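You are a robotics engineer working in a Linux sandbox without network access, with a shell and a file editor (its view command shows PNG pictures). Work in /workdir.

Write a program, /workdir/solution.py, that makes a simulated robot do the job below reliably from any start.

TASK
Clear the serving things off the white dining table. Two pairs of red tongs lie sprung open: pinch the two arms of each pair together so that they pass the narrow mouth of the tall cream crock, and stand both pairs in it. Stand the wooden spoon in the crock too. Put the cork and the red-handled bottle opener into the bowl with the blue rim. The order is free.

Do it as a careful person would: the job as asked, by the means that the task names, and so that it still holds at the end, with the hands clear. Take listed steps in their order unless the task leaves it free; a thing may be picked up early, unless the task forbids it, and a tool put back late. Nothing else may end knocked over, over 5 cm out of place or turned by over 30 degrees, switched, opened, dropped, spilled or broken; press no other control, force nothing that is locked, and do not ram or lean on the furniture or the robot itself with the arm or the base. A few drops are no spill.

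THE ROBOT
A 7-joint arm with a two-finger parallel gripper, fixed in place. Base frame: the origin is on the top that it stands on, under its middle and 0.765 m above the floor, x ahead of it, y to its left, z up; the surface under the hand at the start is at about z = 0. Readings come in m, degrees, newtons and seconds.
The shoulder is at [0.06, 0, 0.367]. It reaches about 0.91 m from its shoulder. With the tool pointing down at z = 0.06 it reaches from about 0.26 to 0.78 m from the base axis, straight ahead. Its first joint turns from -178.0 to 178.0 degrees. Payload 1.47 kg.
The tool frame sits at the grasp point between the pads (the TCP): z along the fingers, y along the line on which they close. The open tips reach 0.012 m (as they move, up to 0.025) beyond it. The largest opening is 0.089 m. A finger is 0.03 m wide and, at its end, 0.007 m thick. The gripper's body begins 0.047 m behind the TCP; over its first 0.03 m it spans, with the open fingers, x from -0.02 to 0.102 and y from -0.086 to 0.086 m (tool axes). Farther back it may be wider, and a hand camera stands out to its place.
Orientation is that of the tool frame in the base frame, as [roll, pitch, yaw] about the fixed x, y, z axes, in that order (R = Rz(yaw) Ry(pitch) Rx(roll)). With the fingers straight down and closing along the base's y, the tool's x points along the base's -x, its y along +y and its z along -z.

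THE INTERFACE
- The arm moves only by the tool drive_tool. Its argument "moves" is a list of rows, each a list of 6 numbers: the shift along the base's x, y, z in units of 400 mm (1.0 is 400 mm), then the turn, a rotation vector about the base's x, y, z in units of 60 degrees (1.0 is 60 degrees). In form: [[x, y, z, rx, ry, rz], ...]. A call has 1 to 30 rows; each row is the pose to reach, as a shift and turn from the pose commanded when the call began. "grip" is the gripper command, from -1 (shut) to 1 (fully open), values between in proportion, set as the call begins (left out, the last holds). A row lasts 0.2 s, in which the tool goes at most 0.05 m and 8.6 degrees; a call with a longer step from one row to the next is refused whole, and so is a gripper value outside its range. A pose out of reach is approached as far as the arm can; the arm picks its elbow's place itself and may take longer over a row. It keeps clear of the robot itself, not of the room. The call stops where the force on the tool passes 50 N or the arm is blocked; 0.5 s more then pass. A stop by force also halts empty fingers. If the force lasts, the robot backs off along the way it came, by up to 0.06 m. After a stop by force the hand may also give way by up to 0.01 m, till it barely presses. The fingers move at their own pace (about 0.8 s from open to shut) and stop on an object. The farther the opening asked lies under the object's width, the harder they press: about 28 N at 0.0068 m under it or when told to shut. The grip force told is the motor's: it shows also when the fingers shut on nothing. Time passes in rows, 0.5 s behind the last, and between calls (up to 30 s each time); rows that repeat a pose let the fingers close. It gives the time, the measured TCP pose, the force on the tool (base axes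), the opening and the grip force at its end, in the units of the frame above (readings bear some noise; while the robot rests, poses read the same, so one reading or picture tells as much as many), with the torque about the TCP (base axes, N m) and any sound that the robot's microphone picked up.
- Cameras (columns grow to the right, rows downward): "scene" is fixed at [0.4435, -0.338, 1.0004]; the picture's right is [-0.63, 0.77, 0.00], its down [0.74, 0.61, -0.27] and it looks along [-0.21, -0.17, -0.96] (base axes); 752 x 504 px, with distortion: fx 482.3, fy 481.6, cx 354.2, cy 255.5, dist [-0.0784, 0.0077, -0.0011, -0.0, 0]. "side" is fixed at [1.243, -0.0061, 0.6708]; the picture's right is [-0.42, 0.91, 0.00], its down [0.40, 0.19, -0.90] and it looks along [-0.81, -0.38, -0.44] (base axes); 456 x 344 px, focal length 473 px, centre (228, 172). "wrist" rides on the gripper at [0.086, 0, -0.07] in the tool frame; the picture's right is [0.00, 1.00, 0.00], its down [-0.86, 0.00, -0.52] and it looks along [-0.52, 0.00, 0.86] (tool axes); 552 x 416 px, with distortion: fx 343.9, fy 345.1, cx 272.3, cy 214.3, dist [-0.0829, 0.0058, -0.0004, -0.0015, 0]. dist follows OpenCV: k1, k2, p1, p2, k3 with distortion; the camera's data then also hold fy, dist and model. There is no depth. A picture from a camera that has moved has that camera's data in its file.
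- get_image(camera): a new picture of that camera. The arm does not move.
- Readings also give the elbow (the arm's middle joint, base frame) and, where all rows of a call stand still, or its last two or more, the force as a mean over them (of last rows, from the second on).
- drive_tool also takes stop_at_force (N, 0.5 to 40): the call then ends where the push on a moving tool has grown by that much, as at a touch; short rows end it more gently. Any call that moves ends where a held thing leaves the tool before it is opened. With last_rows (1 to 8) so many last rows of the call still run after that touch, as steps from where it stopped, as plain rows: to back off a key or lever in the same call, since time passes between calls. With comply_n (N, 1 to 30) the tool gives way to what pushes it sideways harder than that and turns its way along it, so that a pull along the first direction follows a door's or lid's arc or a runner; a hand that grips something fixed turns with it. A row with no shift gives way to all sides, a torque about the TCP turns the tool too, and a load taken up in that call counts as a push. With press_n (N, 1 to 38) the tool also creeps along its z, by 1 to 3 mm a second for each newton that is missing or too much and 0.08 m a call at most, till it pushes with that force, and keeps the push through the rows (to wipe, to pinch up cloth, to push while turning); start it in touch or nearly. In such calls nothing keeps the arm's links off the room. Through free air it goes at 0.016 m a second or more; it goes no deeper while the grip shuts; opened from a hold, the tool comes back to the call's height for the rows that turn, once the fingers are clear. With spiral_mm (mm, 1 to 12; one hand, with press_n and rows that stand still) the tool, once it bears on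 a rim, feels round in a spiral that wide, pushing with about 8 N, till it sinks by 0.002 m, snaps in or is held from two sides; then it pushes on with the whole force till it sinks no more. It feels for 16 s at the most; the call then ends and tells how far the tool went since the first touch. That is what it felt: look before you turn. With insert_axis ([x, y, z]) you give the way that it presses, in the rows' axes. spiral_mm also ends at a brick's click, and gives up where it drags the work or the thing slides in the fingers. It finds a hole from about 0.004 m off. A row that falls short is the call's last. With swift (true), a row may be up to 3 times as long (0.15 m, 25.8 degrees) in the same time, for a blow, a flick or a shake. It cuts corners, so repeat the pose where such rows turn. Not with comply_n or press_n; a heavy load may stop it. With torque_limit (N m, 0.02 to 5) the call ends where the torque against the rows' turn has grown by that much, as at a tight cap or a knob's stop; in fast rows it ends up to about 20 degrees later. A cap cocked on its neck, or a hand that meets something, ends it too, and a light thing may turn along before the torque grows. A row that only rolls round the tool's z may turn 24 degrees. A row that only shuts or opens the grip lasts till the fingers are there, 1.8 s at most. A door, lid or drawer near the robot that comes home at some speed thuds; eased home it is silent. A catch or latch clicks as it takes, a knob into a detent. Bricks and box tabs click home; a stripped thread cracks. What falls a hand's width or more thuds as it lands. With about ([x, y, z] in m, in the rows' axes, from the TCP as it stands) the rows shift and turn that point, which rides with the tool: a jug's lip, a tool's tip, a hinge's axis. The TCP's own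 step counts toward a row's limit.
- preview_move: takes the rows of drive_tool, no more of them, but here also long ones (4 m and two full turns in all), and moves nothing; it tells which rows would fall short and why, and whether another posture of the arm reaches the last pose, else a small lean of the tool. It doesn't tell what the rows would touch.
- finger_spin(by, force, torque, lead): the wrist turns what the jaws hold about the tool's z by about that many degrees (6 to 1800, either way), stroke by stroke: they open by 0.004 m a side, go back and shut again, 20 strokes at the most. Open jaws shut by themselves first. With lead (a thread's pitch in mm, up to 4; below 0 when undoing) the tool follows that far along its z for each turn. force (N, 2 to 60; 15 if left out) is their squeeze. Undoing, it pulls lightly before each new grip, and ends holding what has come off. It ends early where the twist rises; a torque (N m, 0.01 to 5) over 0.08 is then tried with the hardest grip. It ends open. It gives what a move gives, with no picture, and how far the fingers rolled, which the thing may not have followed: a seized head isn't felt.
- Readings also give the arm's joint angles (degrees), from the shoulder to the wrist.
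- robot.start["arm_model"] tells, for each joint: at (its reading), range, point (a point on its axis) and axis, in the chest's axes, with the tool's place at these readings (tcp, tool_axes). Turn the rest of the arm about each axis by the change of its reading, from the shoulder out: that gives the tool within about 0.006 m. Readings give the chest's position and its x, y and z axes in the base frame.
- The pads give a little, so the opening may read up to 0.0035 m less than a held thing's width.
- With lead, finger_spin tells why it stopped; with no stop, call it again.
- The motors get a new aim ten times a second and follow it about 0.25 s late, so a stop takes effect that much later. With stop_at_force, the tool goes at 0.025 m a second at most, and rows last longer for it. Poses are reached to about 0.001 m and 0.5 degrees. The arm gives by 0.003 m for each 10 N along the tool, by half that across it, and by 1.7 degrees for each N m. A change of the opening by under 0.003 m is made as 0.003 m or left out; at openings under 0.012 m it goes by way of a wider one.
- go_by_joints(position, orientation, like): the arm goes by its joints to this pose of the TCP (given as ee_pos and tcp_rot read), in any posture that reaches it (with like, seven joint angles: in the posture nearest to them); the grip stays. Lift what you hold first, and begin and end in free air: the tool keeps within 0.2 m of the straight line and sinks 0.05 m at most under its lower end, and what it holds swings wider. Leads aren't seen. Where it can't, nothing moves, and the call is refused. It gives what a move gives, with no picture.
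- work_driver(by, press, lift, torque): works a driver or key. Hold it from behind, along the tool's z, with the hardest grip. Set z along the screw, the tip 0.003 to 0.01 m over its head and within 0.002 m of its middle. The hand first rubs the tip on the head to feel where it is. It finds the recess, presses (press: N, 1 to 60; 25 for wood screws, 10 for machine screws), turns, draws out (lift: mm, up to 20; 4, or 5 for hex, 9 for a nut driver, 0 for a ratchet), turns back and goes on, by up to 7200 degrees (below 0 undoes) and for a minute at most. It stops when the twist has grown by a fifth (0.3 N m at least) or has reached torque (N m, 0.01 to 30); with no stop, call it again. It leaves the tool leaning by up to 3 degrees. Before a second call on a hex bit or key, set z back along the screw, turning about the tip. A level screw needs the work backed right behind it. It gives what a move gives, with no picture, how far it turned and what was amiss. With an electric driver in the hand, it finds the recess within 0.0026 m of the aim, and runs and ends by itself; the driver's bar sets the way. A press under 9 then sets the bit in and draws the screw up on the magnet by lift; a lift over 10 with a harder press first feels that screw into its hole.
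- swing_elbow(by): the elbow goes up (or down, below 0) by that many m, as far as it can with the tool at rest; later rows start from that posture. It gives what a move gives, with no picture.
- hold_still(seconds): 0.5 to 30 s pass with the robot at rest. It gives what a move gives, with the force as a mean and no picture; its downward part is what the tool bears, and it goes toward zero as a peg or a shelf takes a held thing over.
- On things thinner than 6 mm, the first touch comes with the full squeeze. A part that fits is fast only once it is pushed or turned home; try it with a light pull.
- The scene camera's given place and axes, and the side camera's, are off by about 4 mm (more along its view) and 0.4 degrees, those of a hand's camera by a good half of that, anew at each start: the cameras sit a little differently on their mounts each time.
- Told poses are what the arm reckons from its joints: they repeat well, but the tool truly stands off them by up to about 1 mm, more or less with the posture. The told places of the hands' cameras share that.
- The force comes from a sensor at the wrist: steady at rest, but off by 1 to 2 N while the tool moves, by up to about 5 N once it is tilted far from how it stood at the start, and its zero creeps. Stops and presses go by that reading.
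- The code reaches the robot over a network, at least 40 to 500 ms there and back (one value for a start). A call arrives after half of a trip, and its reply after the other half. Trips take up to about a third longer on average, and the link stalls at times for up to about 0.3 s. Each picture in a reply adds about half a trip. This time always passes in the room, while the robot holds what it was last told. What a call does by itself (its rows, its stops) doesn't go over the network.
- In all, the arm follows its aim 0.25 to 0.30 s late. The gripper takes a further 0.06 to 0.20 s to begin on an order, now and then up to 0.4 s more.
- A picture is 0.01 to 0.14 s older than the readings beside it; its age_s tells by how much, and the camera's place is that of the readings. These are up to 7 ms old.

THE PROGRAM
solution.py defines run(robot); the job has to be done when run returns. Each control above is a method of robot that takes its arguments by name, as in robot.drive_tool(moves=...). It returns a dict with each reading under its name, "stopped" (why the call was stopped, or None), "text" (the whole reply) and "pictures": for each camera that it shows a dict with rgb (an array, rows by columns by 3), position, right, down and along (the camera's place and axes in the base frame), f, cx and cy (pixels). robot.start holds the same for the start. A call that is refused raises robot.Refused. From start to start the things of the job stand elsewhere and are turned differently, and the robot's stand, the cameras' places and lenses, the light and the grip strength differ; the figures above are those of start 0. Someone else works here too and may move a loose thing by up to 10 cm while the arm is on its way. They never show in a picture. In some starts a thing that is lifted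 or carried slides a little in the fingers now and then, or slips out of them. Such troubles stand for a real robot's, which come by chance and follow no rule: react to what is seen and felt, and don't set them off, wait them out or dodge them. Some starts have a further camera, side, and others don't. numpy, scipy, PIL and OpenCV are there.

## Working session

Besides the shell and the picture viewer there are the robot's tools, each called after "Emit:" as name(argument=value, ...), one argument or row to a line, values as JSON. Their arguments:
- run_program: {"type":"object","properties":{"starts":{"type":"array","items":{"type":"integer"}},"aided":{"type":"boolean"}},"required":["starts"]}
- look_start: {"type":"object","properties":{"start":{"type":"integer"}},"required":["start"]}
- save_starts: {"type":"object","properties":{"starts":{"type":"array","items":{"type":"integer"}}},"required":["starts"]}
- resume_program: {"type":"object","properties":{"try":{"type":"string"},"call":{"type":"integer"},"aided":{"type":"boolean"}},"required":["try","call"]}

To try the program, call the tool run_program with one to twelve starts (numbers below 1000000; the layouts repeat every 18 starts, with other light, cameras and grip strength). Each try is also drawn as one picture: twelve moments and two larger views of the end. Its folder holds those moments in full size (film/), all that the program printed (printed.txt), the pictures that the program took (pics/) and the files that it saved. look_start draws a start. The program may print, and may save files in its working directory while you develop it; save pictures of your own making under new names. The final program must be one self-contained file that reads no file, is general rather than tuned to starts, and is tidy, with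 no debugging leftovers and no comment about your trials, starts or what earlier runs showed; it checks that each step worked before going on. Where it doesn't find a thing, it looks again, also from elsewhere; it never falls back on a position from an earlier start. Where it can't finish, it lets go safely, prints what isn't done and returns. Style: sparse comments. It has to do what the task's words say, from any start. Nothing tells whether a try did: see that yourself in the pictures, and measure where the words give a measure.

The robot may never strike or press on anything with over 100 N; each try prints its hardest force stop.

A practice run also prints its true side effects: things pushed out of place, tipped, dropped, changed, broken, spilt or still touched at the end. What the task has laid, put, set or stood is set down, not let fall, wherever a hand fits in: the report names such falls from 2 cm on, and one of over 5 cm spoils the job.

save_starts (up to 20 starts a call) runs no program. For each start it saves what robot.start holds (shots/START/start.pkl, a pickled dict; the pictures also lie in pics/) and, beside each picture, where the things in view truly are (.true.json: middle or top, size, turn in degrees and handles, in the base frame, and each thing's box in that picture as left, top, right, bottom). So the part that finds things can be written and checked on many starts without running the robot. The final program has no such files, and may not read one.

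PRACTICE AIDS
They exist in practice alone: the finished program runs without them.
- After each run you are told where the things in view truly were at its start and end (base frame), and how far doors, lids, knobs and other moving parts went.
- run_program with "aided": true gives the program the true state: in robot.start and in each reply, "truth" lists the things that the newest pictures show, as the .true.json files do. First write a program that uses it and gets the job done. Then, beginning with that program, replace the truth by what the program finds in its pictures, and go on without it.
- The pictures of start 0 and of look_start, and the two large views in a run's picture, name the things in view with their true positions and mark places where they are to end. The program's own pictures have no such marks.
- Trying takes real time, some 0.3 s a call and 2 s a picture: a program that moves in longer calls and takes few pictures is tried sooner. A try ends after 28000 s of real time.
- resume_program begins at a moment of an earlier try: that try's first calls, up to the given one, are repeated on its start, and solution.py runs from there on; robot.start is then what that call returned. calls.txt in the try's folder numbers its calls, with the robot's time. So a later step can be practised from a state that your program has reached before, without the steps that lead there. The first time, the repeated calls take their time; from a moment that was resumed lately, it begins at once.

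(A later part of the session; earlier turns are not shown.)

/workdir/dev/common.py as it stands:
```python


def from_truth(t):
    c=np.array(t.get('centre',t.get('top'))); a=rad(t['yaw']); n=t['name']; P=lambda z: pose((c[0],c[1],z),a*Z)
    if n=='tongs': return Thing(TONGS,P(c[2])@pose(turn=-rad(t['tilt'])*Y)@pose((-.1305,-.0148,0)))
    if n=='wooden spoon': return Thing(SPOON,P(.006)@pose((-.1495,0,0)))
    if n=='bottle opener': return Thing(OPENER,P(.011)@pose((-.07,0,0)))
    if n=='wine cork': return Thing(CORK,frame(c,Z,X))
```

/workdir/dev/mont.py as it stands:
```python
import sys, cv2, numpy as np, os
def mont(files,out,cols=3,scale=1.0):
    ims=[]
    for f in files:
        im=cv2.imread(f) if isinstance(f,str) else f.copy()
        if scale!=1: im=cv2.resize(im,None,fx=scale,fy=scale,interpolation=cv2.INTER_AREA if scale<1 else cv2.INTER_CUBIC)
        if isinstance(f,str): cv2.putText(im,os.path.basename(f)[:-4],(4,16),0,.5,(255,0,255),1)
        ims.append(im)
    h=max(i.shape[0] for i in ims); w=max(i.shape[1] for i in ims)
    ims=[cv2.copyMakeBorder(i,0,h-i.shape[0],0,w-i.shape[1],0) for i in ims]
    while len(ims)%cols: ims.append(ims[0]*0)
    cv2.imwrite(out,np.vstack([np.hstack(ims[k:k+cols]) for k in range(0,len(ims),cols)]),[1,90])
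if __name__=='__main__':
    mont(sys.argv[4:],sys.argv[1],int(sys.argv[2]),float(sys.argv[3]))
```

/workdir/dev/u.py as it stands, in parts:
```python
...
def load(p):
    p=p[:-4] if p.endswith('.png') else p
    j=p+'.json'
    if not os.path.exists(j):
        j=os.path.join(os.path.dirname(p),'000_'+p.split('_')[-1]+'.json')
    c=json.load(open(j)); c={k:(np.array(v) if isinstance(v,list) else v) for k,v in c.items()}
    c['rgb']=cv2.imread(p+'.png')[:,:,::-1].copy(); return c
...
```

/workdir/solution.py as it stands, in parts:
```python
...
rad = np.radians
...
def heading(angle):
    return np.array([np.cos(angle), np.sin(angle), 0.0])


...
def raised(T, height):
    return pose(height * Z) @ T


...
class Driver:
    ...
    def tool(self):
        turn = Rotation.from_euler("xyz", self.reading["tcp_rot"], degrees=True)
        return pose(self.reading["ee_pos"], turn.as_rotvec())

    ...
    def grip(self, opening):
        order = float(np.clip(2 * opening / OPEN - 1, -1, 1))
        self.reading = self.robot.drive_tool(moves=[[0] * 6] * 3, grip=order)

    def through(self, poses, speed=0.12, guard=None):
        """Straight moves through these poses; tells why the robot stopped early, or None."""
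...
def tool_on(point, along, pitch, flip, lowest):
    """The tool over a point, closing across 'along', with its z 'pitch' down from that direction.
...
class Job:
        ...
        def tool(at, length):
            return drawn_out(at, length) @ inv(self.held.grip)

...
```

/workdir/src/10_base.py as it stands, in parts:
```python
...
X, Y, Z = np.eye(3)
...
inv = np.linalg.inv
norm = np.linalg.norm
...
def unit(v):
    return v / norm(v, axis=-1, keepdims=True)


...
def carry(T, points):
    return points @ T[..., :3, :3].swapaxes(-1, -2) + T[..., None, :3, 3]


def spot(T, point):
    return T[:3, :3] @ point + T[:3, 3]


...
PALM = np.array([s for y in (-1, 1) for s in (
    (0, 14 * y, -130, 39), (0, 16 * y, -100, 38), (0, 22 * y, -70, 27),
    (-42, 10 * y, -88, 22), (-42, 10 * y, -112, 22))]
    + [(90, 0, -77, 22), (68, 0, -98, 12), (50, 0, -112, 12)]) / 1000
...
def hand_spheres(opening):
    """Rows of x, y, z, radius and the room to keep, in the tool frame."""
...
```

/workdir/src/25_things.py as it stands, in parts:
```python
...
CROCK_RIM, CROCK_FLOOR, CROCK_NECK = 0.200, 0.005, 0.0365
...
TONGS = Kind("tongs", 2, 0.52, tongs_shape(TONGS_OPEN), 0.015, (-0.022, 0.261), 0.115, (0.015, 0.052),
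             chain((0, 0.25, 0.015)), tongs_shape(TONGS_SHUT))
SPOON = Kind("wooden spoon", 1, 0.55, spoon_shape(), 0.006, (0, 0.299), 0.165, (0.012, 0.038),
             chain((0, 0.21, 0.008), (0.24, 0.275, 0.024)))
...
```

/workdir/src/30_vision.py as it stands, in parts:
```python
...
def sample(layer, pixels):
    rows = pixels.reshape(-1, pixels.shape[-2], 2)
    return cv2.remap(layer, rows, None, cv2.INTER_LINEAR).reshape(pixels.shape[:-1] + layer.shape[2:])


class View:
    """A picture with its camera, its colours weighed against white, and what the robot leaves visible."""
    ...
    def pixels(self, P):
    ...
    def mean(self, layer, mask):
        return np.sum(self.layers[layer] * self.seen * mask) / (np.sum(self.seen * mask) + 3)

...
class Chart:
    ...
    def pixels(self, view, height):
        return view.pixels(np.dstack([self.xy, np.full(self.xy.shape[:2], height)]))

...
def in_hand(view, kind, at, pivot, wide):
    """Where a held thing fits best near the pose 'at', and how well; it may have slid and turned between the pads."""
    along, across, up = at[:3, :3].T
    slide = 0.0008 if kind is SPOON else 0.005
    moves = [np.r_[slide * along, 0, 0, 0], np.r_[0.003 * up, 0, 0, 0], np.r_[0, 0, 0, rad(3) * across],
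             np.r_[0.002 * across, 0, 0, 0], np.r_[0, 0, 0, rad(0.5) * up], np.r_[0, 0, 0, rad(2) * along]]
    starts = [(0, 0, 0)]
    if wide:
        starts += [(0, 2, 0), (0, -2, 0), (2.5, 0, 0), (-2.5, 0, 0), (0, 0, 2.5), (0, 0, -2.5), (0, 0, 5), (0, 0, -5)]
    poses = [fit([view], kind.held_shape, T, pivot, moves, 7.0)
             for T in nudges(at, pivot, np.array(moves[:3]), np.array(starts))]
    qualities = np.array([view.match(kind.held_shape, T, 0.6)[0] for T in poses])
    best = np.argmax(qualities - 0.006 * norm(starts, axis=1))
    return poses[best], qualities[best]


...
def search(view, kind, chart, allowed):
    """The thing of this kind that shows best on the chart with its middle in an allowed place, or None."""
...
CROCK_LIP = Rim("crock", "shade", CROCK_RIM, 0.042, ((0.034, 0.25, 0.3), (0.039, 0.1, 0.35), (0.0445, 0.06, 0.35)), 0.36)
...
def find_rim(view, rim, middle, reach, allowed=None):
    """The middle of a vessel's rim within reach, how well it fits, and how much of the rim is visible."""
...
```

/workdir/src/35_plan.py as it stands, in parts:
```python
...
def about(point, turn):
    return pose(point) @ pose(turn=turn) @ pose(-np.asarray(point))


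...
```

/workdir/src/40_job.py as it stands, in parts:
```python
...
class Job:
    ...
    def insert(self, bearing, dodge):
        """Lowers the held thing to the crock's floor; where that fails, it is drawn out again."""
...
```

Emit:
resume_program(
  try="017_start40",
  call=78,
  aided=true,
)

```text
start 40: the program ran to its end; ended at 172 s after 16 calls; force stops 0; side effects: none; picture: runs/018_start40/film.png
truly, at the start (base frame, m): wine cork middle [0.424, -0.455, 0.022], turned -82.0 degrees; breakfast bowl middle [0.184, -0.778, 0.033], turned 135.0 degrees; bottle opener middle [0.028, -0.566, 0.012], turned 135.0 degrees; wooden spoon middle [0.184, -0.58, 0.008], turned -135.0 degrees; crock top [0.419, -0.61, 0.005], turned -6.0 degrees; tongs middle [0.41, -0.346, 0.013], turned -135.0 degrees; tongs middle [0.283, -0.304, 0.015], turned -135.0 degrees; tied bouquet middle [-0.007, -0.332, 0.214], turned 135.0 degrees; glass vase middle [-0.007, -0.332, 0.118], turned 135.0 degrees; utensil crock middle [0.419, -0.61, 0.101], turned -6.0 degrees
truly, at the end (base frame, m): wine cork middle [0.159, -0.772, 0.029], turned -156.0 degrees; breakfast bowl middle [0.182, -0.776, 0.033], turned 135.0 degrees; bottle opener middle [0.171, -0.798, 0.05], turned -124.0 degrees; wooden spoon middle [0.185, -0.579, 0.008], turned -136.0 degrees; crock top [0.419, -0.61, 0.005], turned -6.0 degrees; tongs middle [0.41, -0.346, 0.013], turned -135.0 degrees; tongs middle [0.283, -0.304, 0.015], turned -135.0 degrees; utensil crock middle [0.419, -0.61, 0.101], turned -6.0 degrees; glass vase middle [-0.007, -0.332, 0.118], turned 135.0 degrees; television remote middle [0.587, -0.488, 0.009], turned -160.0 degrees; remote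 channel button middle [0.594, -0.507, 0.022], slid to -0.0 (shut 0.0, open 0.002); remote power button middle [0.607, -0.544, 0.022], slid to -0.0 (shut 0.0, open 0.002); tied bouquet middle [-0.007, -0.332, 0.214], turned 135.0 degrees
truly, parts that move: remote channel button slides from 0 (shut) to 2 (open) mm: -0 at the start, -0 to -0 on the way, -0 at the end; remote power button slides from 0 (shut) to 2 (open) mm: -0 at the start, -0 to -0 on the way, -0 at the end
[[ 0.639  0.703 -0.313  0.254]
 [ 0.634 -0.711 -0.303 -0.51 ]
 [-0.435 -0.005 -0.9    0.03 ]
 [ 0.     0.     0.     1.   ]]
rest [ 0.2545 -0.5104  0.0298] 0.038 [ 0.4  0.  -0.1] [0.0, 0.05, -0.03] None
1 [ 0.2548 -0.5104  0.0286] 0.038 [ 0.4  0.  -0.1] [0.0, 0.03, -0.02] None
2 [ 0.254  -0.5106  0.0283] 0.038 [ 0.7  0.1 -0.1] [-0.03, 0.11, -0.04] None
3 [ 0.2543 -0.511   0.0281] 0.038 [0.4 1.1 3.3] [-0.02, 0.11, -0.04] None
4 [ 0.2546 -0.5112  0.028 ] 0.0388 [-0.9  2.   7.5] [0.05, 0.16, -0.04] None
up [ 0.2547 -0.5092  0.0281] 0.038 [ 0.7 -0.2  0.3] [-0.01, 0.09, -0.05] None
feel [ 0.2546 -0.5094  0.0282] 0.038 [0.7 0.  0.1] [-0.03, 0.11, -0.05] stopped in row 3: the force on the tool changed by as much as was asked; the commanded pose now lies on the row's line, as far along as the tool got
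rest [ 0.2548 -0.5094  0.0282] 0.038 [0.7 0.  0. ] [-0.01, 0.1, -0.05] None
shut [ 0.2552 -0.5095  0.0291] 0.0125 [ 1.4 -0.6  2.4] [-0.07, 0.04, 0.02] None
[([0.184, -0.58, 0.008], 4, [-0.001, 0.017])]
lift [ 0.2535 -0.5097  0.0864] 0.0 [ 0.3 -0.1 -0.5] [-0.02, 0.06, -0.03] stopped in row 5: the held thing left the tool; the commanded pose is now the measured one
[([0.185, -0.579, 0.008], 13, [-0.005, 0.021])]
```

```bash
cd /workdir && cat > /tmp/exp1.py <<'E'


def run(robot):
    d=Driver(robot,None)
    def show(tag):
        print(tag,d.tool[:3,3],d.opening,d.force,d.reading['finger_force'],(d.reading['stopped'] or '')[:50])
    def true():
        r=robot.get_image(camera='wrist')
        print([(t['centre'],t['tilt'],t.get('foot_top_z')) for t in r['truth'] if t['name']=='wooden spoon'])
    T=d.tool
    a=heading(rad(-135)); G=tool_on(np.array([.184,-.58,.006])+.012*a,a,rad(88),-1,0.001)
    d.through([raised(T,0.04),raised(G,0.04)],0.1); d.through([G],0.025,5); show('down')
    for k in range(2):
        d.grip(0); show('shut'); true()
        d.through([raised(G,0.07)],0.06); show('lift'); true()
        if d.opening>0.005: break
        d.grip(0.038); d.through([G],0.025,5)
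E
cat src/*.py /tmp/exp1.py > solution.py
```

```text
(no output)
```

Emit:
resume_program(
  try="017_start40",
  call=78,
  aided=true,
)

```text
start 40: the program ran to its end; ended at 164 s after 6 calls; force stops 0; side effects: counter wooden spoon is still touched; picture: runs/019_start40/film.png
truly, at the start (base frame, m): wine cork middle [0.424, -0.455, 0.022], turned -82.0 degrees; breakfast bowl middle [0.184, -0.778, 0.033], turned 135.0 degrees; bottle opener middle [0.028, -0.566, 0.012], turned 135.0 degrees; wooden spoon middle [0.184, -0.58, 0.008], turned -135.0 degrees; crock top [0.419, -0.61, 0.005], turned -6.0 degrees; tongs middle [0.41, -0.346, 0.013], turned -135.0 degrees; tongs middle [0.283, -0.304, 0.015], turned -135.0 degrees; tied bouquet middle [-0.007, -0.332, 0.214], turned 135.0 degrees; glass vase middle [-0.007, -0.332, 0.118], turned 135.0 degrees; utensil crock middle [0.419, -0.61, 0.101], turned -6.0 degrees
truly, at the end (base frame, m): wine cork middle [0.159, -0.772, 0.029], turned -156.0 degrees; breakfast bowl middle [0.182, -0.776, 0.033], turned 135.0 degrees; bottle opener middle [0.171, -0.798, 0.05], turned -124.0 degrees; wooden spoon middle [0.184, -0.579, 0.079], turned -135.0 degrees; crock top [0.419, -0.61, 0.005], turned -6.0 degrees; tongs middle [0.41, -0.346, 0.013], turned -135.0 degrees; tongs middle [0.283, -0.304, 0.015], turned -135.0 degrees; utensil crock middle [0.419, -0.61, 0.101], turned -6.0 degrees; glass vase middle [-0.007, -0.332, 0.118], turned 135.0 degrees; tied bouquet middle [-0.007, -0.332, 0.214], turned 135.0 degrees; television remote middle [0.587, -0.488, 0.009], turned -160.0 degrees; remote channel button middle [0.594, -0.507, 0.022], slid to -0.0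 (shut 0.0, open 0.002); remote power button middle [0.607, -0.544, 0.022], slid to -0.0 (shut 0.0, open 0.002); dining chair middle [0.065, -0.783, -0.35], turned 133.0 degrees
truly, parts that move: remote channel button slides from 0 (shut) to 2 (open) mm: -0 at the start, -0 to -0 on the way, -0 at the end; remote power button slides from 0 (shut) to 2 (open) mm: -0 at the start, -0 to -0 on the way, -0 at the end
down [ 0.176  -0.5882  0.0259] 0.038 [ 0.5  0.1 -0.3] 0.1 
shut [ 0.1761 -0.5883  0.0259] 0.0118 [0.5 0.3 0.1] 28.0 
[([0.184, -0.58, 0.008], 0, [0.0, 0.016])]
lift [ 0.1759 -0.5877  0.0967] 0.0118 [ 0.5  0.2 -0.6] 27.8 
[([0.184, -0.579, 0.079], 0, [0.07, 0.087])]
```

```bash
cd /workdir && cat > /tmp/exp1.py <<'E'


def run(robot):
    d=Driver(robot,None)
    def true():
        r=robot.get_image(camera='scene'); c=[t for t in r['truth'] if t['name']=='wooden spoon']
        if not c:
            r=robot.get_image(camera='wrist'); c=[t for t in r['truth'] if t['name']=='wooden spoon']
        return c[0]
    d.through([raised(d.tool,0.03)],0.1)
    rng=np.random.default_rng(0)
    for station,pitch,low in [(.05,64,.001)]*4+[(.07,64,.001)]*3+[(.07,68,.001)]*3+[(.07,75,.001)]*3+[(.05,64,.002),(.07,68,.002),(.07,75,.002),(.07,59,.001)]:
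        t=true(); a=heading(rad(t['yaw'])); c=np.array([*t['centre'][:2],.006])
        G=tool_on(c+(station-.1495)*a+rng.normal(0,.001)*np.cross(Z,a),a,rad(pitch),-1,low)
        d.through([raised(G,0.02)],0.1); d.through([G],0.025,5)
        d.grip(0); w=d.opening; z=d.tool[2,3]-G[2,3]
        d.through([raised(G,0.07)],0.06); t=true()
        print(station,pitch,low,f'w{w} dz{z*1e3:.1f}','->',d.opening,t['centre'][2],t['tilt'],t['foot_top_z'])
        if d.opening>0.005: d.through([raised(G,0.001)],0.06)
        d.grip(0.038); d.through([raised(G,0.03)],0.1)
E
cat src/*.py /tmp/exp1.py > solution.py
```

```text
(no output)
```

Emit:
resume_program(
  try="017_start40",
  call=78,
  aided=true,
)

```text
start 40: the program ran to its end; ended at 369 s after 154 calls; force stops 0; side effects: none; picture: runs/020_start40/film.png
truly, at the start (base frame, m): wine cork middle [0.424, -0.455, 0.022], turned -82.0 degrees; breakfast bowl middle [0.184, -0.778, 0.033], turned 135.0 degrees; bottle opener middle [0.028, -0.566, 0.012], turned 135.0 degrees; wooden spoon middle [0.184, -0.58, 0.008], turned -135.0 degrees; crock top [0.419, -0.61, 0.005], turned -6.0 degrees; tongs middle [0.41, -0.346, 0.013], turned -135.0 degrees; tongs middle [0.283, -0.304, 0.015], turned -135.0 degrees; tied bouquet middle [-0.007, -0.332, 0.214], turned 135.0 degrees; glass vase middle [-0.007, -0.332, 0.118], turned 135.0 degrees; utensil crock middle [0.419, -0.61, 0.101], turned -6.0 degrees
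truly, at the end (base frame, m): wine cork middle [0.159, -0.772, 0.029], turned -156.0 degrees; breakfast bowl middle [0.182, -0.776, 0.033], turned 135.0 degrees; bottle opener middle [0.171, -0.798, 0.05], turned -124.0 degrees; wooden spoon middle [0.179, -0.577, 0.008], turned -136.0 degrees; crock top [0.419, -0.61, 0.005], turned -6.0 degrees; tongs middle [0.41, -0.346, 0.013], turned -135.0 degrees; tongs middle [0.283, -0.304, 0.015], turned -135.0 degrees; utensil crock middle [0.419, -0.61, 0.101], turned -6.0 degrees; glass vase middle [-0.007, -0.332, 0.118], turned 135.0 degrees; television remote middle [0.587, -0.488, 0.009], turned -160.0 degrees; remote channel button middle [0.594, -0.507, 0.022], slid to -0.0 (shut 0.0, open 0.002); remote power button middle [0.607, -0.544, 0.022], slid to -0.0 (shut 0.0, open 0.002); tied bouquet middle [-0.007, -0.332, 0.214], turned 135.0 degrees
truly, parts that move: remote channel button slides from 0 (shut) to 2 (open) mm: -0 at the start, -0 to -0 on the way, -0 at the end; remote power button slides from 0 (shut) to 2 (open) mm: -0 at the start, -0 to -0 on the way, -0 at the end
0.05 64 0.001 w0.0125 dz0.2 -> 0.0125 0.078 4 [0.068, 0.088]
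0.05 64 0.001 w0.0125 dz-0.2 -> 0.0125 0.077 4 [0.065, 0.089]
0.05 64 0.001 w0.0125 dz-0.1 -> 0.0125 0.073 10 [0.054, 0.092]
0.05 64 0.001 w0.0125 dz-0.3 -> 0.0125 0.076 10 [0.062, 0.09]
0.07 64 0.001 w0.0125 dz-0.2 -> 0.0125 0.075 9 [0.057, 0.093]
0.07 64 0.001 w0.0125 dz-0.2 -> 0.0125 0.073 9 [0.052, 0.094]
0.07 64 0.001 w0.0125 dz-0.0 -> 0.0122 0.071 9 [0.048, 0.094]
0.07 68 0.001 w0.0125 dz0.1 -> 0.0125 0.074 9 [0.055, 0.093]
0.07 68 0.001 w0.0125 dz0.0 -> 0.0125 0.074 9 [0.057, 0.092]
0.07 68 0.001 w0.0125 dz-0.4 -> 0.0125 0.078 10 [0.066, 0.09]
0.07 75 0.001 w0.0125 dz-0.3 -> 0.0125 0.078 9 [0.066, 0.091]
0.07 75 0.001 w0.0125 dz1.2 -> 0.0125 0.075 10 [0.062, 0.089]
0.07 75 0.001 w0.0125 dz0.2 -> 0.0125 0.078 9 [0.065, 0.092]
0.05 64 0.002 w0.0125 dz-0.1 -> 0.0125 0.047 19 [-0.008, 0.102]
0.07 68 0.002 w0.0125 dz-1.6 -> 0.0125 0.08 9 [0.068, 0.092]
0.07 75 0.002 w0.0125 dz-0.6 -> 0.0125 0.077 10 [0.062, 0.092]
0.07 59 0.001 w0.0122 dz-0.9 -> 0.0122 0.079 8 [0.067, 0.09]
```

```bash
cd /workdir && cat > dev/bottoms.py <<'E'
import re,glob,sys
def pics(run): return [f for f in sorted(glob.glob(run+'/pics/*.png'),key=lambda f:int(f.split('/')[-1].split('_')[0])) if '/000_' not in f]
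def bottoms(run):
    out=[];pic=None;kind=None
    for l in open(run+'/log.txt'):
        m=re.search(r' pic (\d+) ',l)
        if m: pic=int(m[1])
        m=re.search(r' lift (\w+)',l)
        if m: kind=m[1]
        m=re.search(r' insert (-?[\d.]+)',l)
        if m: b=float(m[1])
        if '-> insert True' in l: out.append((kind,b,pics(run)[pic-1]))
    return out
if __name__=='__main__':
    sys.path.insert(0,'/workdir/dev'); from mont import mont
    fs=[f for r in sys.argv[1:] for k,b,f in bottoms('/workdir/runs/'+r)]
    mont(fs,'/workdir/v/p.jpg',3,0.75)
E
python3 dev/bottoms.py 017_start1 017_start27 017_start33 017_start40
```

```text
(no output)
```

View /workdir/v/p.jpg

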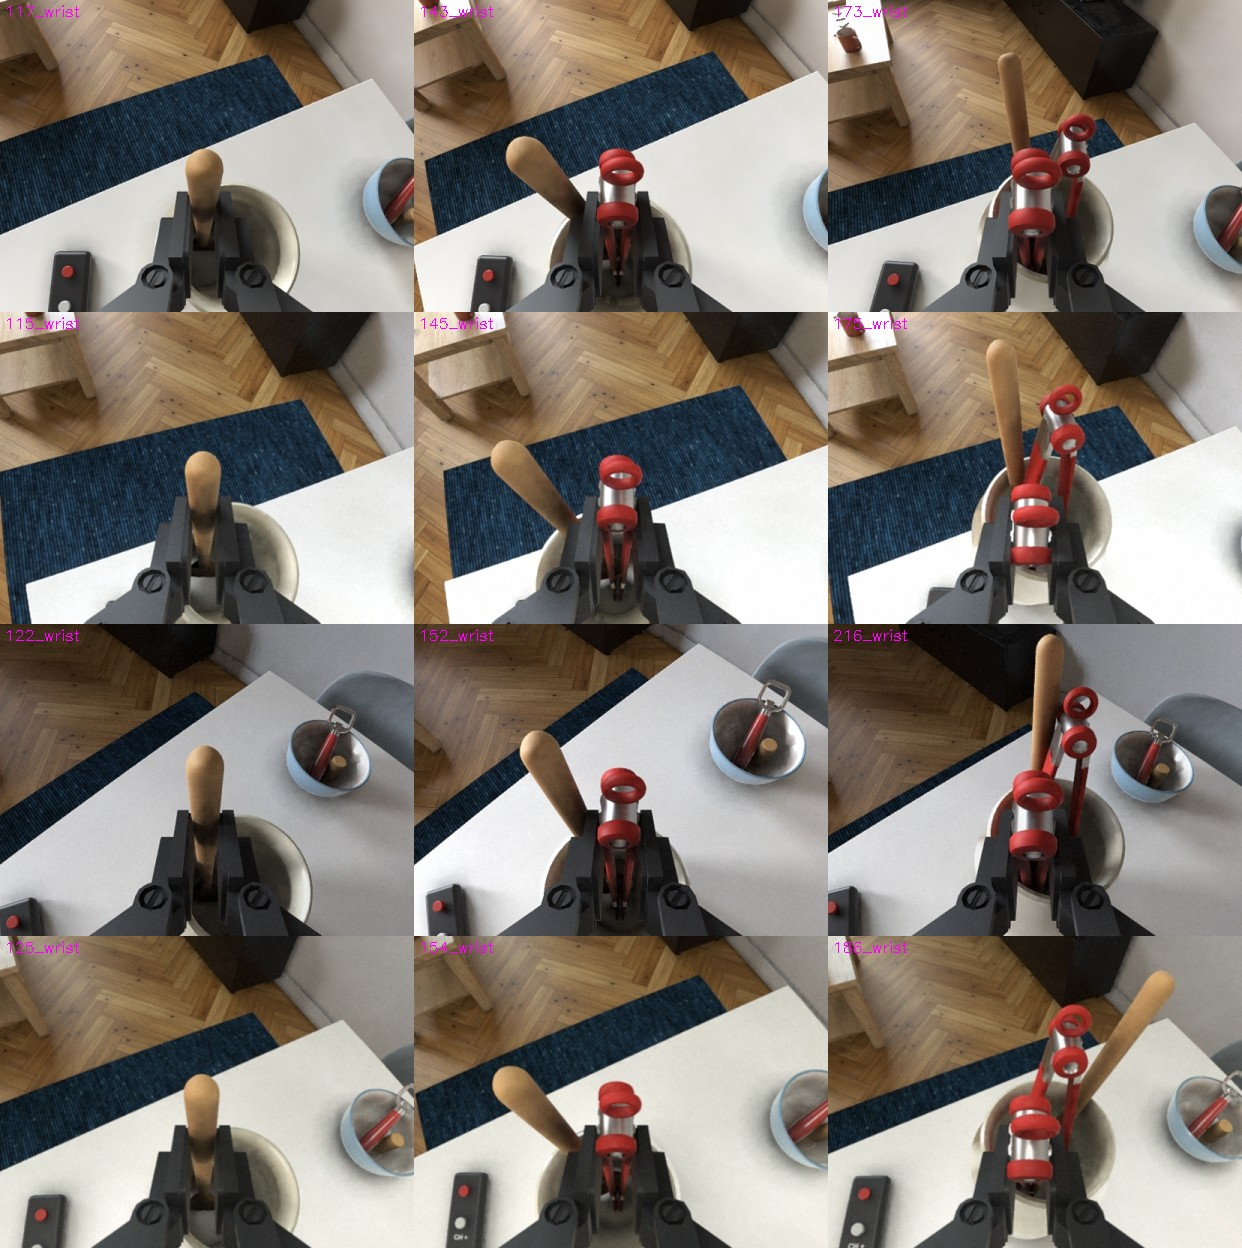

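```bash
cd /workdir && grep -A12 ' insert ' runs/017_start1/log.txt | grep -E 'insert|drive_tool|find_grip' | sed 's/  */ /g' | cut -c1-170; python3 - <<'E'
import json
for s in (1,27,33,40,7,24):
    for t in json.load(open(f'/workdir/runs/017_start{s}/end.json')):
        if t['name'] in('tongs','wooden spoon'): print(s,*[v for k,v in t.items() if k not in('box','size')])
E
cat dev/phys3.py | head -70
```

```text
 161.7 c88 insert -1.2574 .
 168.2 c91 -> find_grip st[0.0431 0.0016 0.0237] ax[-0.813 -0.012 0.583] 
 180.8 c95 drive_tool stopped in row 17: the force on the tool p [ 0.4824 -0.6087 0.2573] w 0.012 F [0.4, -0.6, 0.2]
 184.8 c96 -> insert True tip [ 0.4605 -0.6286 0.002 ] 
 184.8 c97 drive_tool grip p [ 0.4823 -0.6087 0.2573] w 0.0304 F [0.3, -0.7, -0.3]
 202.7 c102 drive_tool grip p [ 0.4725 -0.2622 0.0996] w 0.0524 F [0.2, -0.4, -0.2]
 218.2 c111 insert -1.2574 .
 224.9 c114 -> find_grip st[0.0142 0.0018 0.0225] ax[-0.888 -0.012 0.46 ] 
 238.1 c118 drive_tool stopped in row 15: the force on the tool p [ 0.4586 -0.6283 0.2512] w 0.0155 F [0.2, -1.3, -0.2]
 241.7 c119 -> insert True tip [ 0.458 -0.6032 0.0046] 
 241.7 c120 drive_tool grip p [ 0.4586 -0.6282 0.2511] w 0.0336 F [0.2, -0.6, 0.1]
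 258.6 c129 drive_tool grip p [ 0.3434 -0.2186 0.0993] w 0.0517 F [0.2, -0.3, -0.3]
 274.9 c138 insert -1.2574 .
 282.6 c141 -> find_grip st[0.0222 0.0019 0.0166] ax[-0.884 -0.013 0.468] 
 287.7 c143 drive_tool stopped in row 22: the force on the tool p [ 0.4486 -0.5963 0.2783] w 0.0153 F [0.1, -0.6, -1.6]
 295.4 c145 drive_tool stopped in row 7: the force on the tool p [ 0.4603 -0.5741 0.2578] w 0.0153 F [0.4, -3.3, -2.9]
 297.4 c146 -> insert True tip [ 0.4555 -0.6128 0.0217] 
 297.4 c147 drive_tool grip p [ 0.4605 -0.5735 0.2592] w 0.0332 F [0.1, -0.8, -0.5]
1 wooden spoon [0.455, -0.646, 0.154] 140.0 92 [0.002, 0.305] [[0.461, -0.652, 0.212]]
1 tongs [0.449, -0.625, 0.143] 127.0 83 [0.006, 0.279] [[0.466, -0.625, 0.173]]
1 tongs [0.453, -0.605, 0.159] -60.0 95 [0.023, 0.295] [[0.465, -0.597, 0.191]]
27 wooden spoon [0.557, -0.652, 0.153] 170.0 84 [0.002, 0.304] [[0.567, -0.655, 0.211]]
27 tongs [0.53, -0.647, 0.143] 140.0 83 [0.006, 0.279] [[0.546, -0.643, 0.173]]
27 tongs [0.524, -0.624, 0.143] -94.0 93 [0.007, 0.278] [[0.537, -0.616, 0.174]]
33 wooden spoon [0.349, -0.555, 0.154] 122.0 84 [0.003, 0.304] [[0.352, -0.562, 0.212]]
33 tongs [0.325, -0.536, 0.141] 96.0 83 [0.006, 0.277] [[0.34, -0.541, 0.173]]
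33 tongs [0.331, -0.511, 0.142] -99.0 95 [0.006, 0.277] [[0.346, -0.51, 0.174]]
40 wooden spoon [0.423, -0.638, 0.155] 22.0 96 [0.004, 0.306] [[0.417, -0.641, 0.214]]
40 tongs [0.405, -0.617, 0.141] 106.0 84 [0.005, 0.277] [[0.42, -0.618, 0.172]]
40 tongs [0.408, -0.596, 0.143] -90.0 97 [0.007, 0.278] [[0.423, -0.59, 0.174]]
7 wooden spoon [0.495, -0.589, 0.153] 169.0 84 [0.001, 0.304] [[0.505, -0.593, 0.211]]
7 tongs [0.461, -0.56, 0.142] -119.0 91 [0.007, 0.277] [[0.475, -0.554, 0.173]]
7 tongs [0.464, -0.583, 0.141] 121.0 83 [0.006, 0.277] [[0.48, -0.581, 0.173]]
24 wooden spoon [0.382, -0.66, 0.154] 169.0 88 [0.003, 0.305] [[0.387, -0.662, 0.213]]
24 tongs [0.35, -0.633, 0.141] -56.0 93 [0.005, 0.277] [[0.363, -0.628, 0.173]]
24 tongs [0.347, -0.646, 0.14] 95.0 84 [0.005, 0.276] [[0.362, -0.648, 0.172]]
def run(robot):
    np.set_printoptions(precision=3,suppress=True,linewidth=170)
    arm=Arm(robot.start); d=Driver(robot,arm); pl=Planner(arm)
    tr=robot.start['truth']; N={t['name']:t for t in tr}
    things=[x for x in map(from_truth,[t for t in tr if 'yaw' in t]) if x]
    crock=np.array(N['crock']['top'][:2] if 'crock' in N else N['utensil crock']['centre'][:2]); bowl=np.array(N['breakfast bowl']['centre'][:2]); bq=bowl+[-.191,.446]
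    def room(*skip): return Room(bq,[CROCK+[*crock,0],BOWL+[*bowl,0]]+[t.cloud for t in things if t not in skip])
    def go(rm,q,hand):
        w=pl.route(rm,d.joints,q,hand); s=d.follow(w)
        if s: print('STOP',s)
    def best(rm,tracks,hand,prices=None,**k):
        w,path,c=pl.postures(rm,tracks,hand,prices,**k); c=c+.4*joint_distance(path[:,0],d.joints); i=np.argmin(c); return tracks[w[i]],path[i]
    def truth(k,near,cam='side'):
        r=robot.get_image(camera=cam); t=[t for t in r['truth'] if 'tilt' in t and t['name'][:4]==k.name[:4]]
        return min(t,key=lambda t:norm(t['centre']-near)) if t else None
    def show(tag):
        if tag in('near','floor','lean','open') or d.reading['stopped']: print('  ',tag,d.reading['time'],'w',d.opening,'F',d.force,(d.reading['stopped'] or '')[:17])
    def pic(*cams):
        for c in cams: robot.get_image(camera=c)
    tongs=sorted([t for t in things if t.kind is TONGS],key=lambda t:t.at[0,3]); sp=[t for t in things if t.kind is SPOON][0]
    v=crock-arm.shoulder[:2]; bearing=np.arctan2(v[1],v[0])-rad(15)
    for th,(foot,neck,lfoot,lneck) in zip((sp,tongs[0],tongs[1]),(((.008,0),(.002,0),(.008,0),(.017,.021)),((-.026,-.004),(-.013,-.003),(-.02,-.003),(.018,-.006)),((-.026,0),(-.015,0),(-.024,0),(-.006,0)))):
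        k=th.kind; st=.03 if k is TONGS else .05; off=(.1265 if k is TONGS else .1495)
        hand=hand_spheres(k.span)*[1,1,1,1,0]+[0,0,0,-.0015,0]
        for _ in range(3):
            rm=room(th); al=unit(th.at[:3,0]*(1,1,0)); P=(64,68,72,80)
            track,path=best(rm,[track_to(tool_on(spot(th.at,st*X),al,rad(p),-1,.001),.07*Z) for p in P],hand,[p/10 for p in P],tries=150)
            d.grip(k.span); go(room(),path[0],hand_spheres(k.span))
            new=from_truth(truth(k,th.middle,'wrist')); moved=norm(new.middle-th.middle); th.at=new.at
            if moved<.003: break
        print(k.name,np.degrees(path[0]).round(),np.degrees(np.arcsin(-track[0][2,2])))
        d.through(track[1:],.05,6); d.grip(0); pic('wrist'); grip=inv(d.tool)@th.at
        d.through([raised(d.tool,.08)],.06)
        S=standing(k,crock,bearing,foot,neck); L=standing(k,crock,bearing,lfoot,lneck)
        for _ in range(2):
            gi=inv(grip)
            tr_=[drawn_out(S,x)@gi for x in (.23,.15,.08,0)]+[L@gi]
            held=np.c_[carry(grip,k.spheres[:,:3]),k.spheres[:,3:]]
            track,path=best(rm,[tr_],hand_spheres(.03),tries=200)
            go(rm,path[0],np.r_[hand_spheres(.02),held]); show('top'); pic('wrist')
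            c=spot(d.tool@grip,off*X); t=truth(k,c); c2=spot(inv(d.tool@grip),np.array(t['centre']))
            a=np.arctan2(-c2[2],c2[0]-st); print('   in hand',c2,np.degrees(a),np.degrees(path[0]).round())
            if abs(a)<rad(1.5): break
            grip=grip@about(st*X,a*Y)
        gi=inv(grip)
        d.through([drawn_out(S,.15)@gi],.025,4); show('mouth')
        if not d.reading['stopped']: d.through([drawn_out(S,.015)@gi],.025,5); show('near')
        if not d.reading['stopped']: d.through([drawn_out(S,-.008)@gi],.008,3); show('floor')
        pic('wrist')
        dz=(d.tool@grip)[2,3]-S[2,3]+.002; print('   z err',dz-.002)
        if dz>.06: return
        d.through([raised(L,dz+.001)@gi],.03); show('lean')
        d.grip(.036 if k is TONGS else .026); show('open')
        d.through([d.tool@pose(-.07*Z)],.05); show('back'); pic('wrist','side')
        th.at=L
        R=frame((0,0,0),np.cos(rad(50))*Z+np.sin(rad(50))*heading(bearing),heading(bearing)*np.cos(rad(50))-Z*np.sin(rad(50)))
        T=shifted(R,np.r_[crock,.45]-R[:3,:3]@[.086,0,-.07])
        try:
            track,path=best(room(),[[T]],hand_spheres(OPEN),tries=200); go(room(),path[0],hand_spheres(.04)); d.grip(OPEN); pic('wrist')
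        except ValueError: print('no look')
    pic('scene')
```

```bash
cd /workdir && cat > dev/bench.py <<'E'
"""In-hand benchmark: python3 dev/bench.py kind sigma_deg"""
import sys
exec(open('/workdir/dev/h.py').read())
from bottoms import pics
def samples(name):
    for f in sorted(glob.glob('/workdir/runs/0[1-9][0-9]_*/held.txt')):
        run=os.path.dirname(f); P=pics(run)
        for l in open(f):
            d=json.loads(l); t=d['t']
            if t['name']!=name: continue
            tool=np.array(d['tool']); p=load(P[d['pic']-1]); h=hand_spheres(.0125 if name!='tongs' else .0153)[len(PALM):]
            yield run[-11:]+':'+str(d['pic']),View(p,carry(tool,h[:,:3]),h[:,3],True),tool,np.array(d['at']),np.array(t['centre']),p['rgb']
def pitch_err(kind,at,c):
    m=spot(inv(at),c); st=.05 if kind is SPOON else .03
    return np.degrees(np.arctan2(m[2]-(.002 if kind is SPOON else 0),m[0]-st))
if __name__=='__main__':
    kind=SPOON if sys.argv[1]=='s' else TONGS; rng=np.random.default_rng(0); out=[]
    for tag,v,tool,at,c,rgb in samples(kind.name):
        pivot=spot(tool,np.array([0.008,0,0.018])); e=pitch_err(kind,at,c)
        good=about(pivot,-rad(e)*at[:3,1])@at if abs(e)>8 else at
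        row=[]
        for off in eval(sys.argv[2]):
            g=about(pivot,rad(off)*good[:3,1])@good
            r,q=in_hand(v,kind,g,spot(tool,.01*Z),True); row.append((pitch_err(kind,r,c),q))
        out.append(row)
        if max(abs(r[0]) for r in row)>5 or min(r[1] for r in row)<.5: print(tag,f'logged {e:.0f}',np.round(row,2).tolist(),flush=True)
    out=np.array(out); print(len(out),'median',np.median(out[...,0],0),'p95',np.percentile(np.abs(out[...,0]),95,0),'minq',out[...,1].min(0))
E
time python3 dev/bench.py s "(0,8,-12)" & time python3 dev/bench.py t "(0,-12)"; wait
```

```text
/017_start1:21 logged 1 [[0.74, 0.76], [17.02, 0.79], [0.87, 0.77]]
017_start47:21 logged 24 [[21.95, 0.63], [22.67, 0.64], [0.72, 0.51]]
60 median [1.1562 1.4143 0.8669] p95 [2.966  3.3804 2.7572] minq [0.5534 0.5545 0.5116]
017_start47:36 logged -2 [[-2.29, 0.78], [-5.43, 0.78]]
125 median [0.7551 0.4681] p95 [2.5022 2.9317] minq [0.753  0.7469]
real	0m50.240s
user	0m49.550s
sys	0m0.142s

real	2m30.478s
user	3m20.334s
sys	0m1.541s
```

```bash
cd /workdir && cat > /tmp/g.py <<'E'
import sys; sys.argv=['x']; sys.path.insert(0,'/workdir/dev')
exec(open('/workdir/dev/bench.py').read().split("if __name__")[0])
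ims=[]
for tag,v,tool,at,c,rgb in samples('wooden spoon'):
    if tag in('/017_start1:21','017_start47:21','017_start47:22','017_start33:21','014_start12:21'):
        box=(slice(150,416),slice(220,325))
        w=np.dstack([v.layers['wood'],v.layers['wood']*v.seen,v.seen*.5])*255
        ims.append(cv2.resize(np.hstack([rgb[box],w[box].astype(np.uint8)]),None,fx=2,fy=2))
cv2.imwrite('/workdir/v/p.jpg',np.hstack(ims)[...,::-1])
E
python3 /tmp/g.py
```

```text
(no output)
```

View /workdir/v/p.jpg

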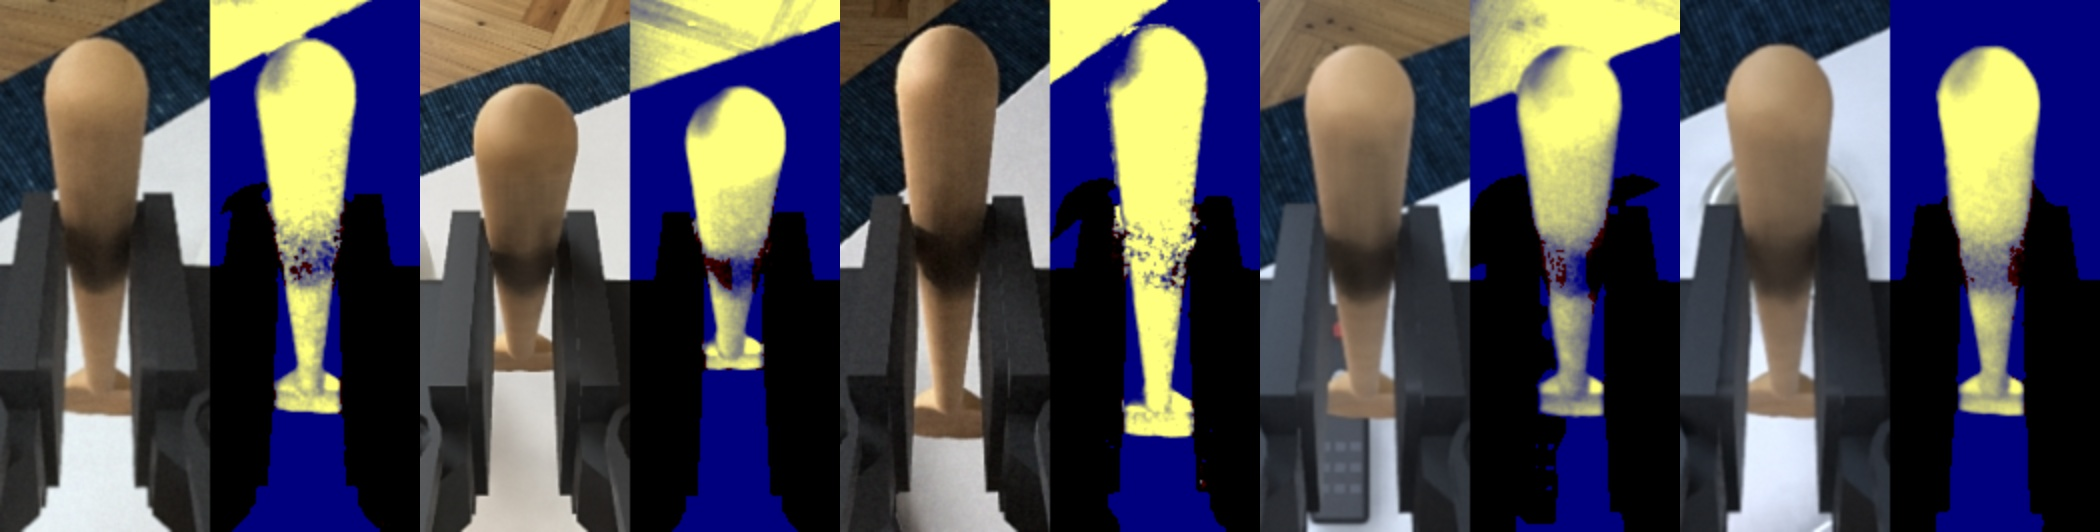

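```bash
cd /workdir && python3 - <<'E'
def sub(p,a,b):
    s=open(p).read(); assert s.count(a)==1,(p,a,s.count(a)); open(p,'w').write(s.replace(a,b))
sub('src/30_vision.py','''    best = np.argmax(qualities - 0.006 * norm(starts, axis=1))
    return poses[best], qualities[best]
''','''    past_tip = view.pixels(carry(np.array(poses), kind.tip * X[None])) + np.float32([(0, k) for k in range(12, 50, 6)])
    qualities -= 0.4 * sample(view.layers[kind.shape.colour], past_tip).mean(1) * (kind is SPOON)
    best = np.argmax(qualities - 0.006 * norm(starts, axis=1))
    return poses[best], qualities[best]


def inside_crock(view, kind, crock, at):
    """Whether the crock is under the hand and its near rim passes in front of the held thing."""
    along, across = at[:3, 0], unit(at[:3, 1] * (1, 1, 0))
    crossing = at[:3, 3] + along * (CROCK_RIM - at[2, 3]) / along[2]
    middle = np.r_[crock, CROCK_RIM] + across * (across[:2] @ (crossing[:2] - crock))
    back = np.cross(Z, across) * -np.sign(np.cross(Z, across) @ view.axes[2])
    strip = middle + np.linspace(0.03, 0.056, 14)[:, None, None] * back + np.linspace(-0.005, 0.005, 9)[:, None] * across
    crossed = sample(view.layers[kind.shape.colour], view.pixels(strip)).max(1).min() > 0.4
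    return not crossed and find_rim(view, CROCK_LIP, crock, 0.012)[1] > 0.15
''')
E
time python3 dev/bench.py s "(0,8,-12,16)"
```

```text
60 median [1.0968 1.3031 0.8669 1.5627] p95 [2.9488 3.0533 2.7572 3.4938] minq [0.5039 0.5545 0.5116 0.5162]
real	1m9.776s
user	1m9.785s
sys	0m0.180s
```

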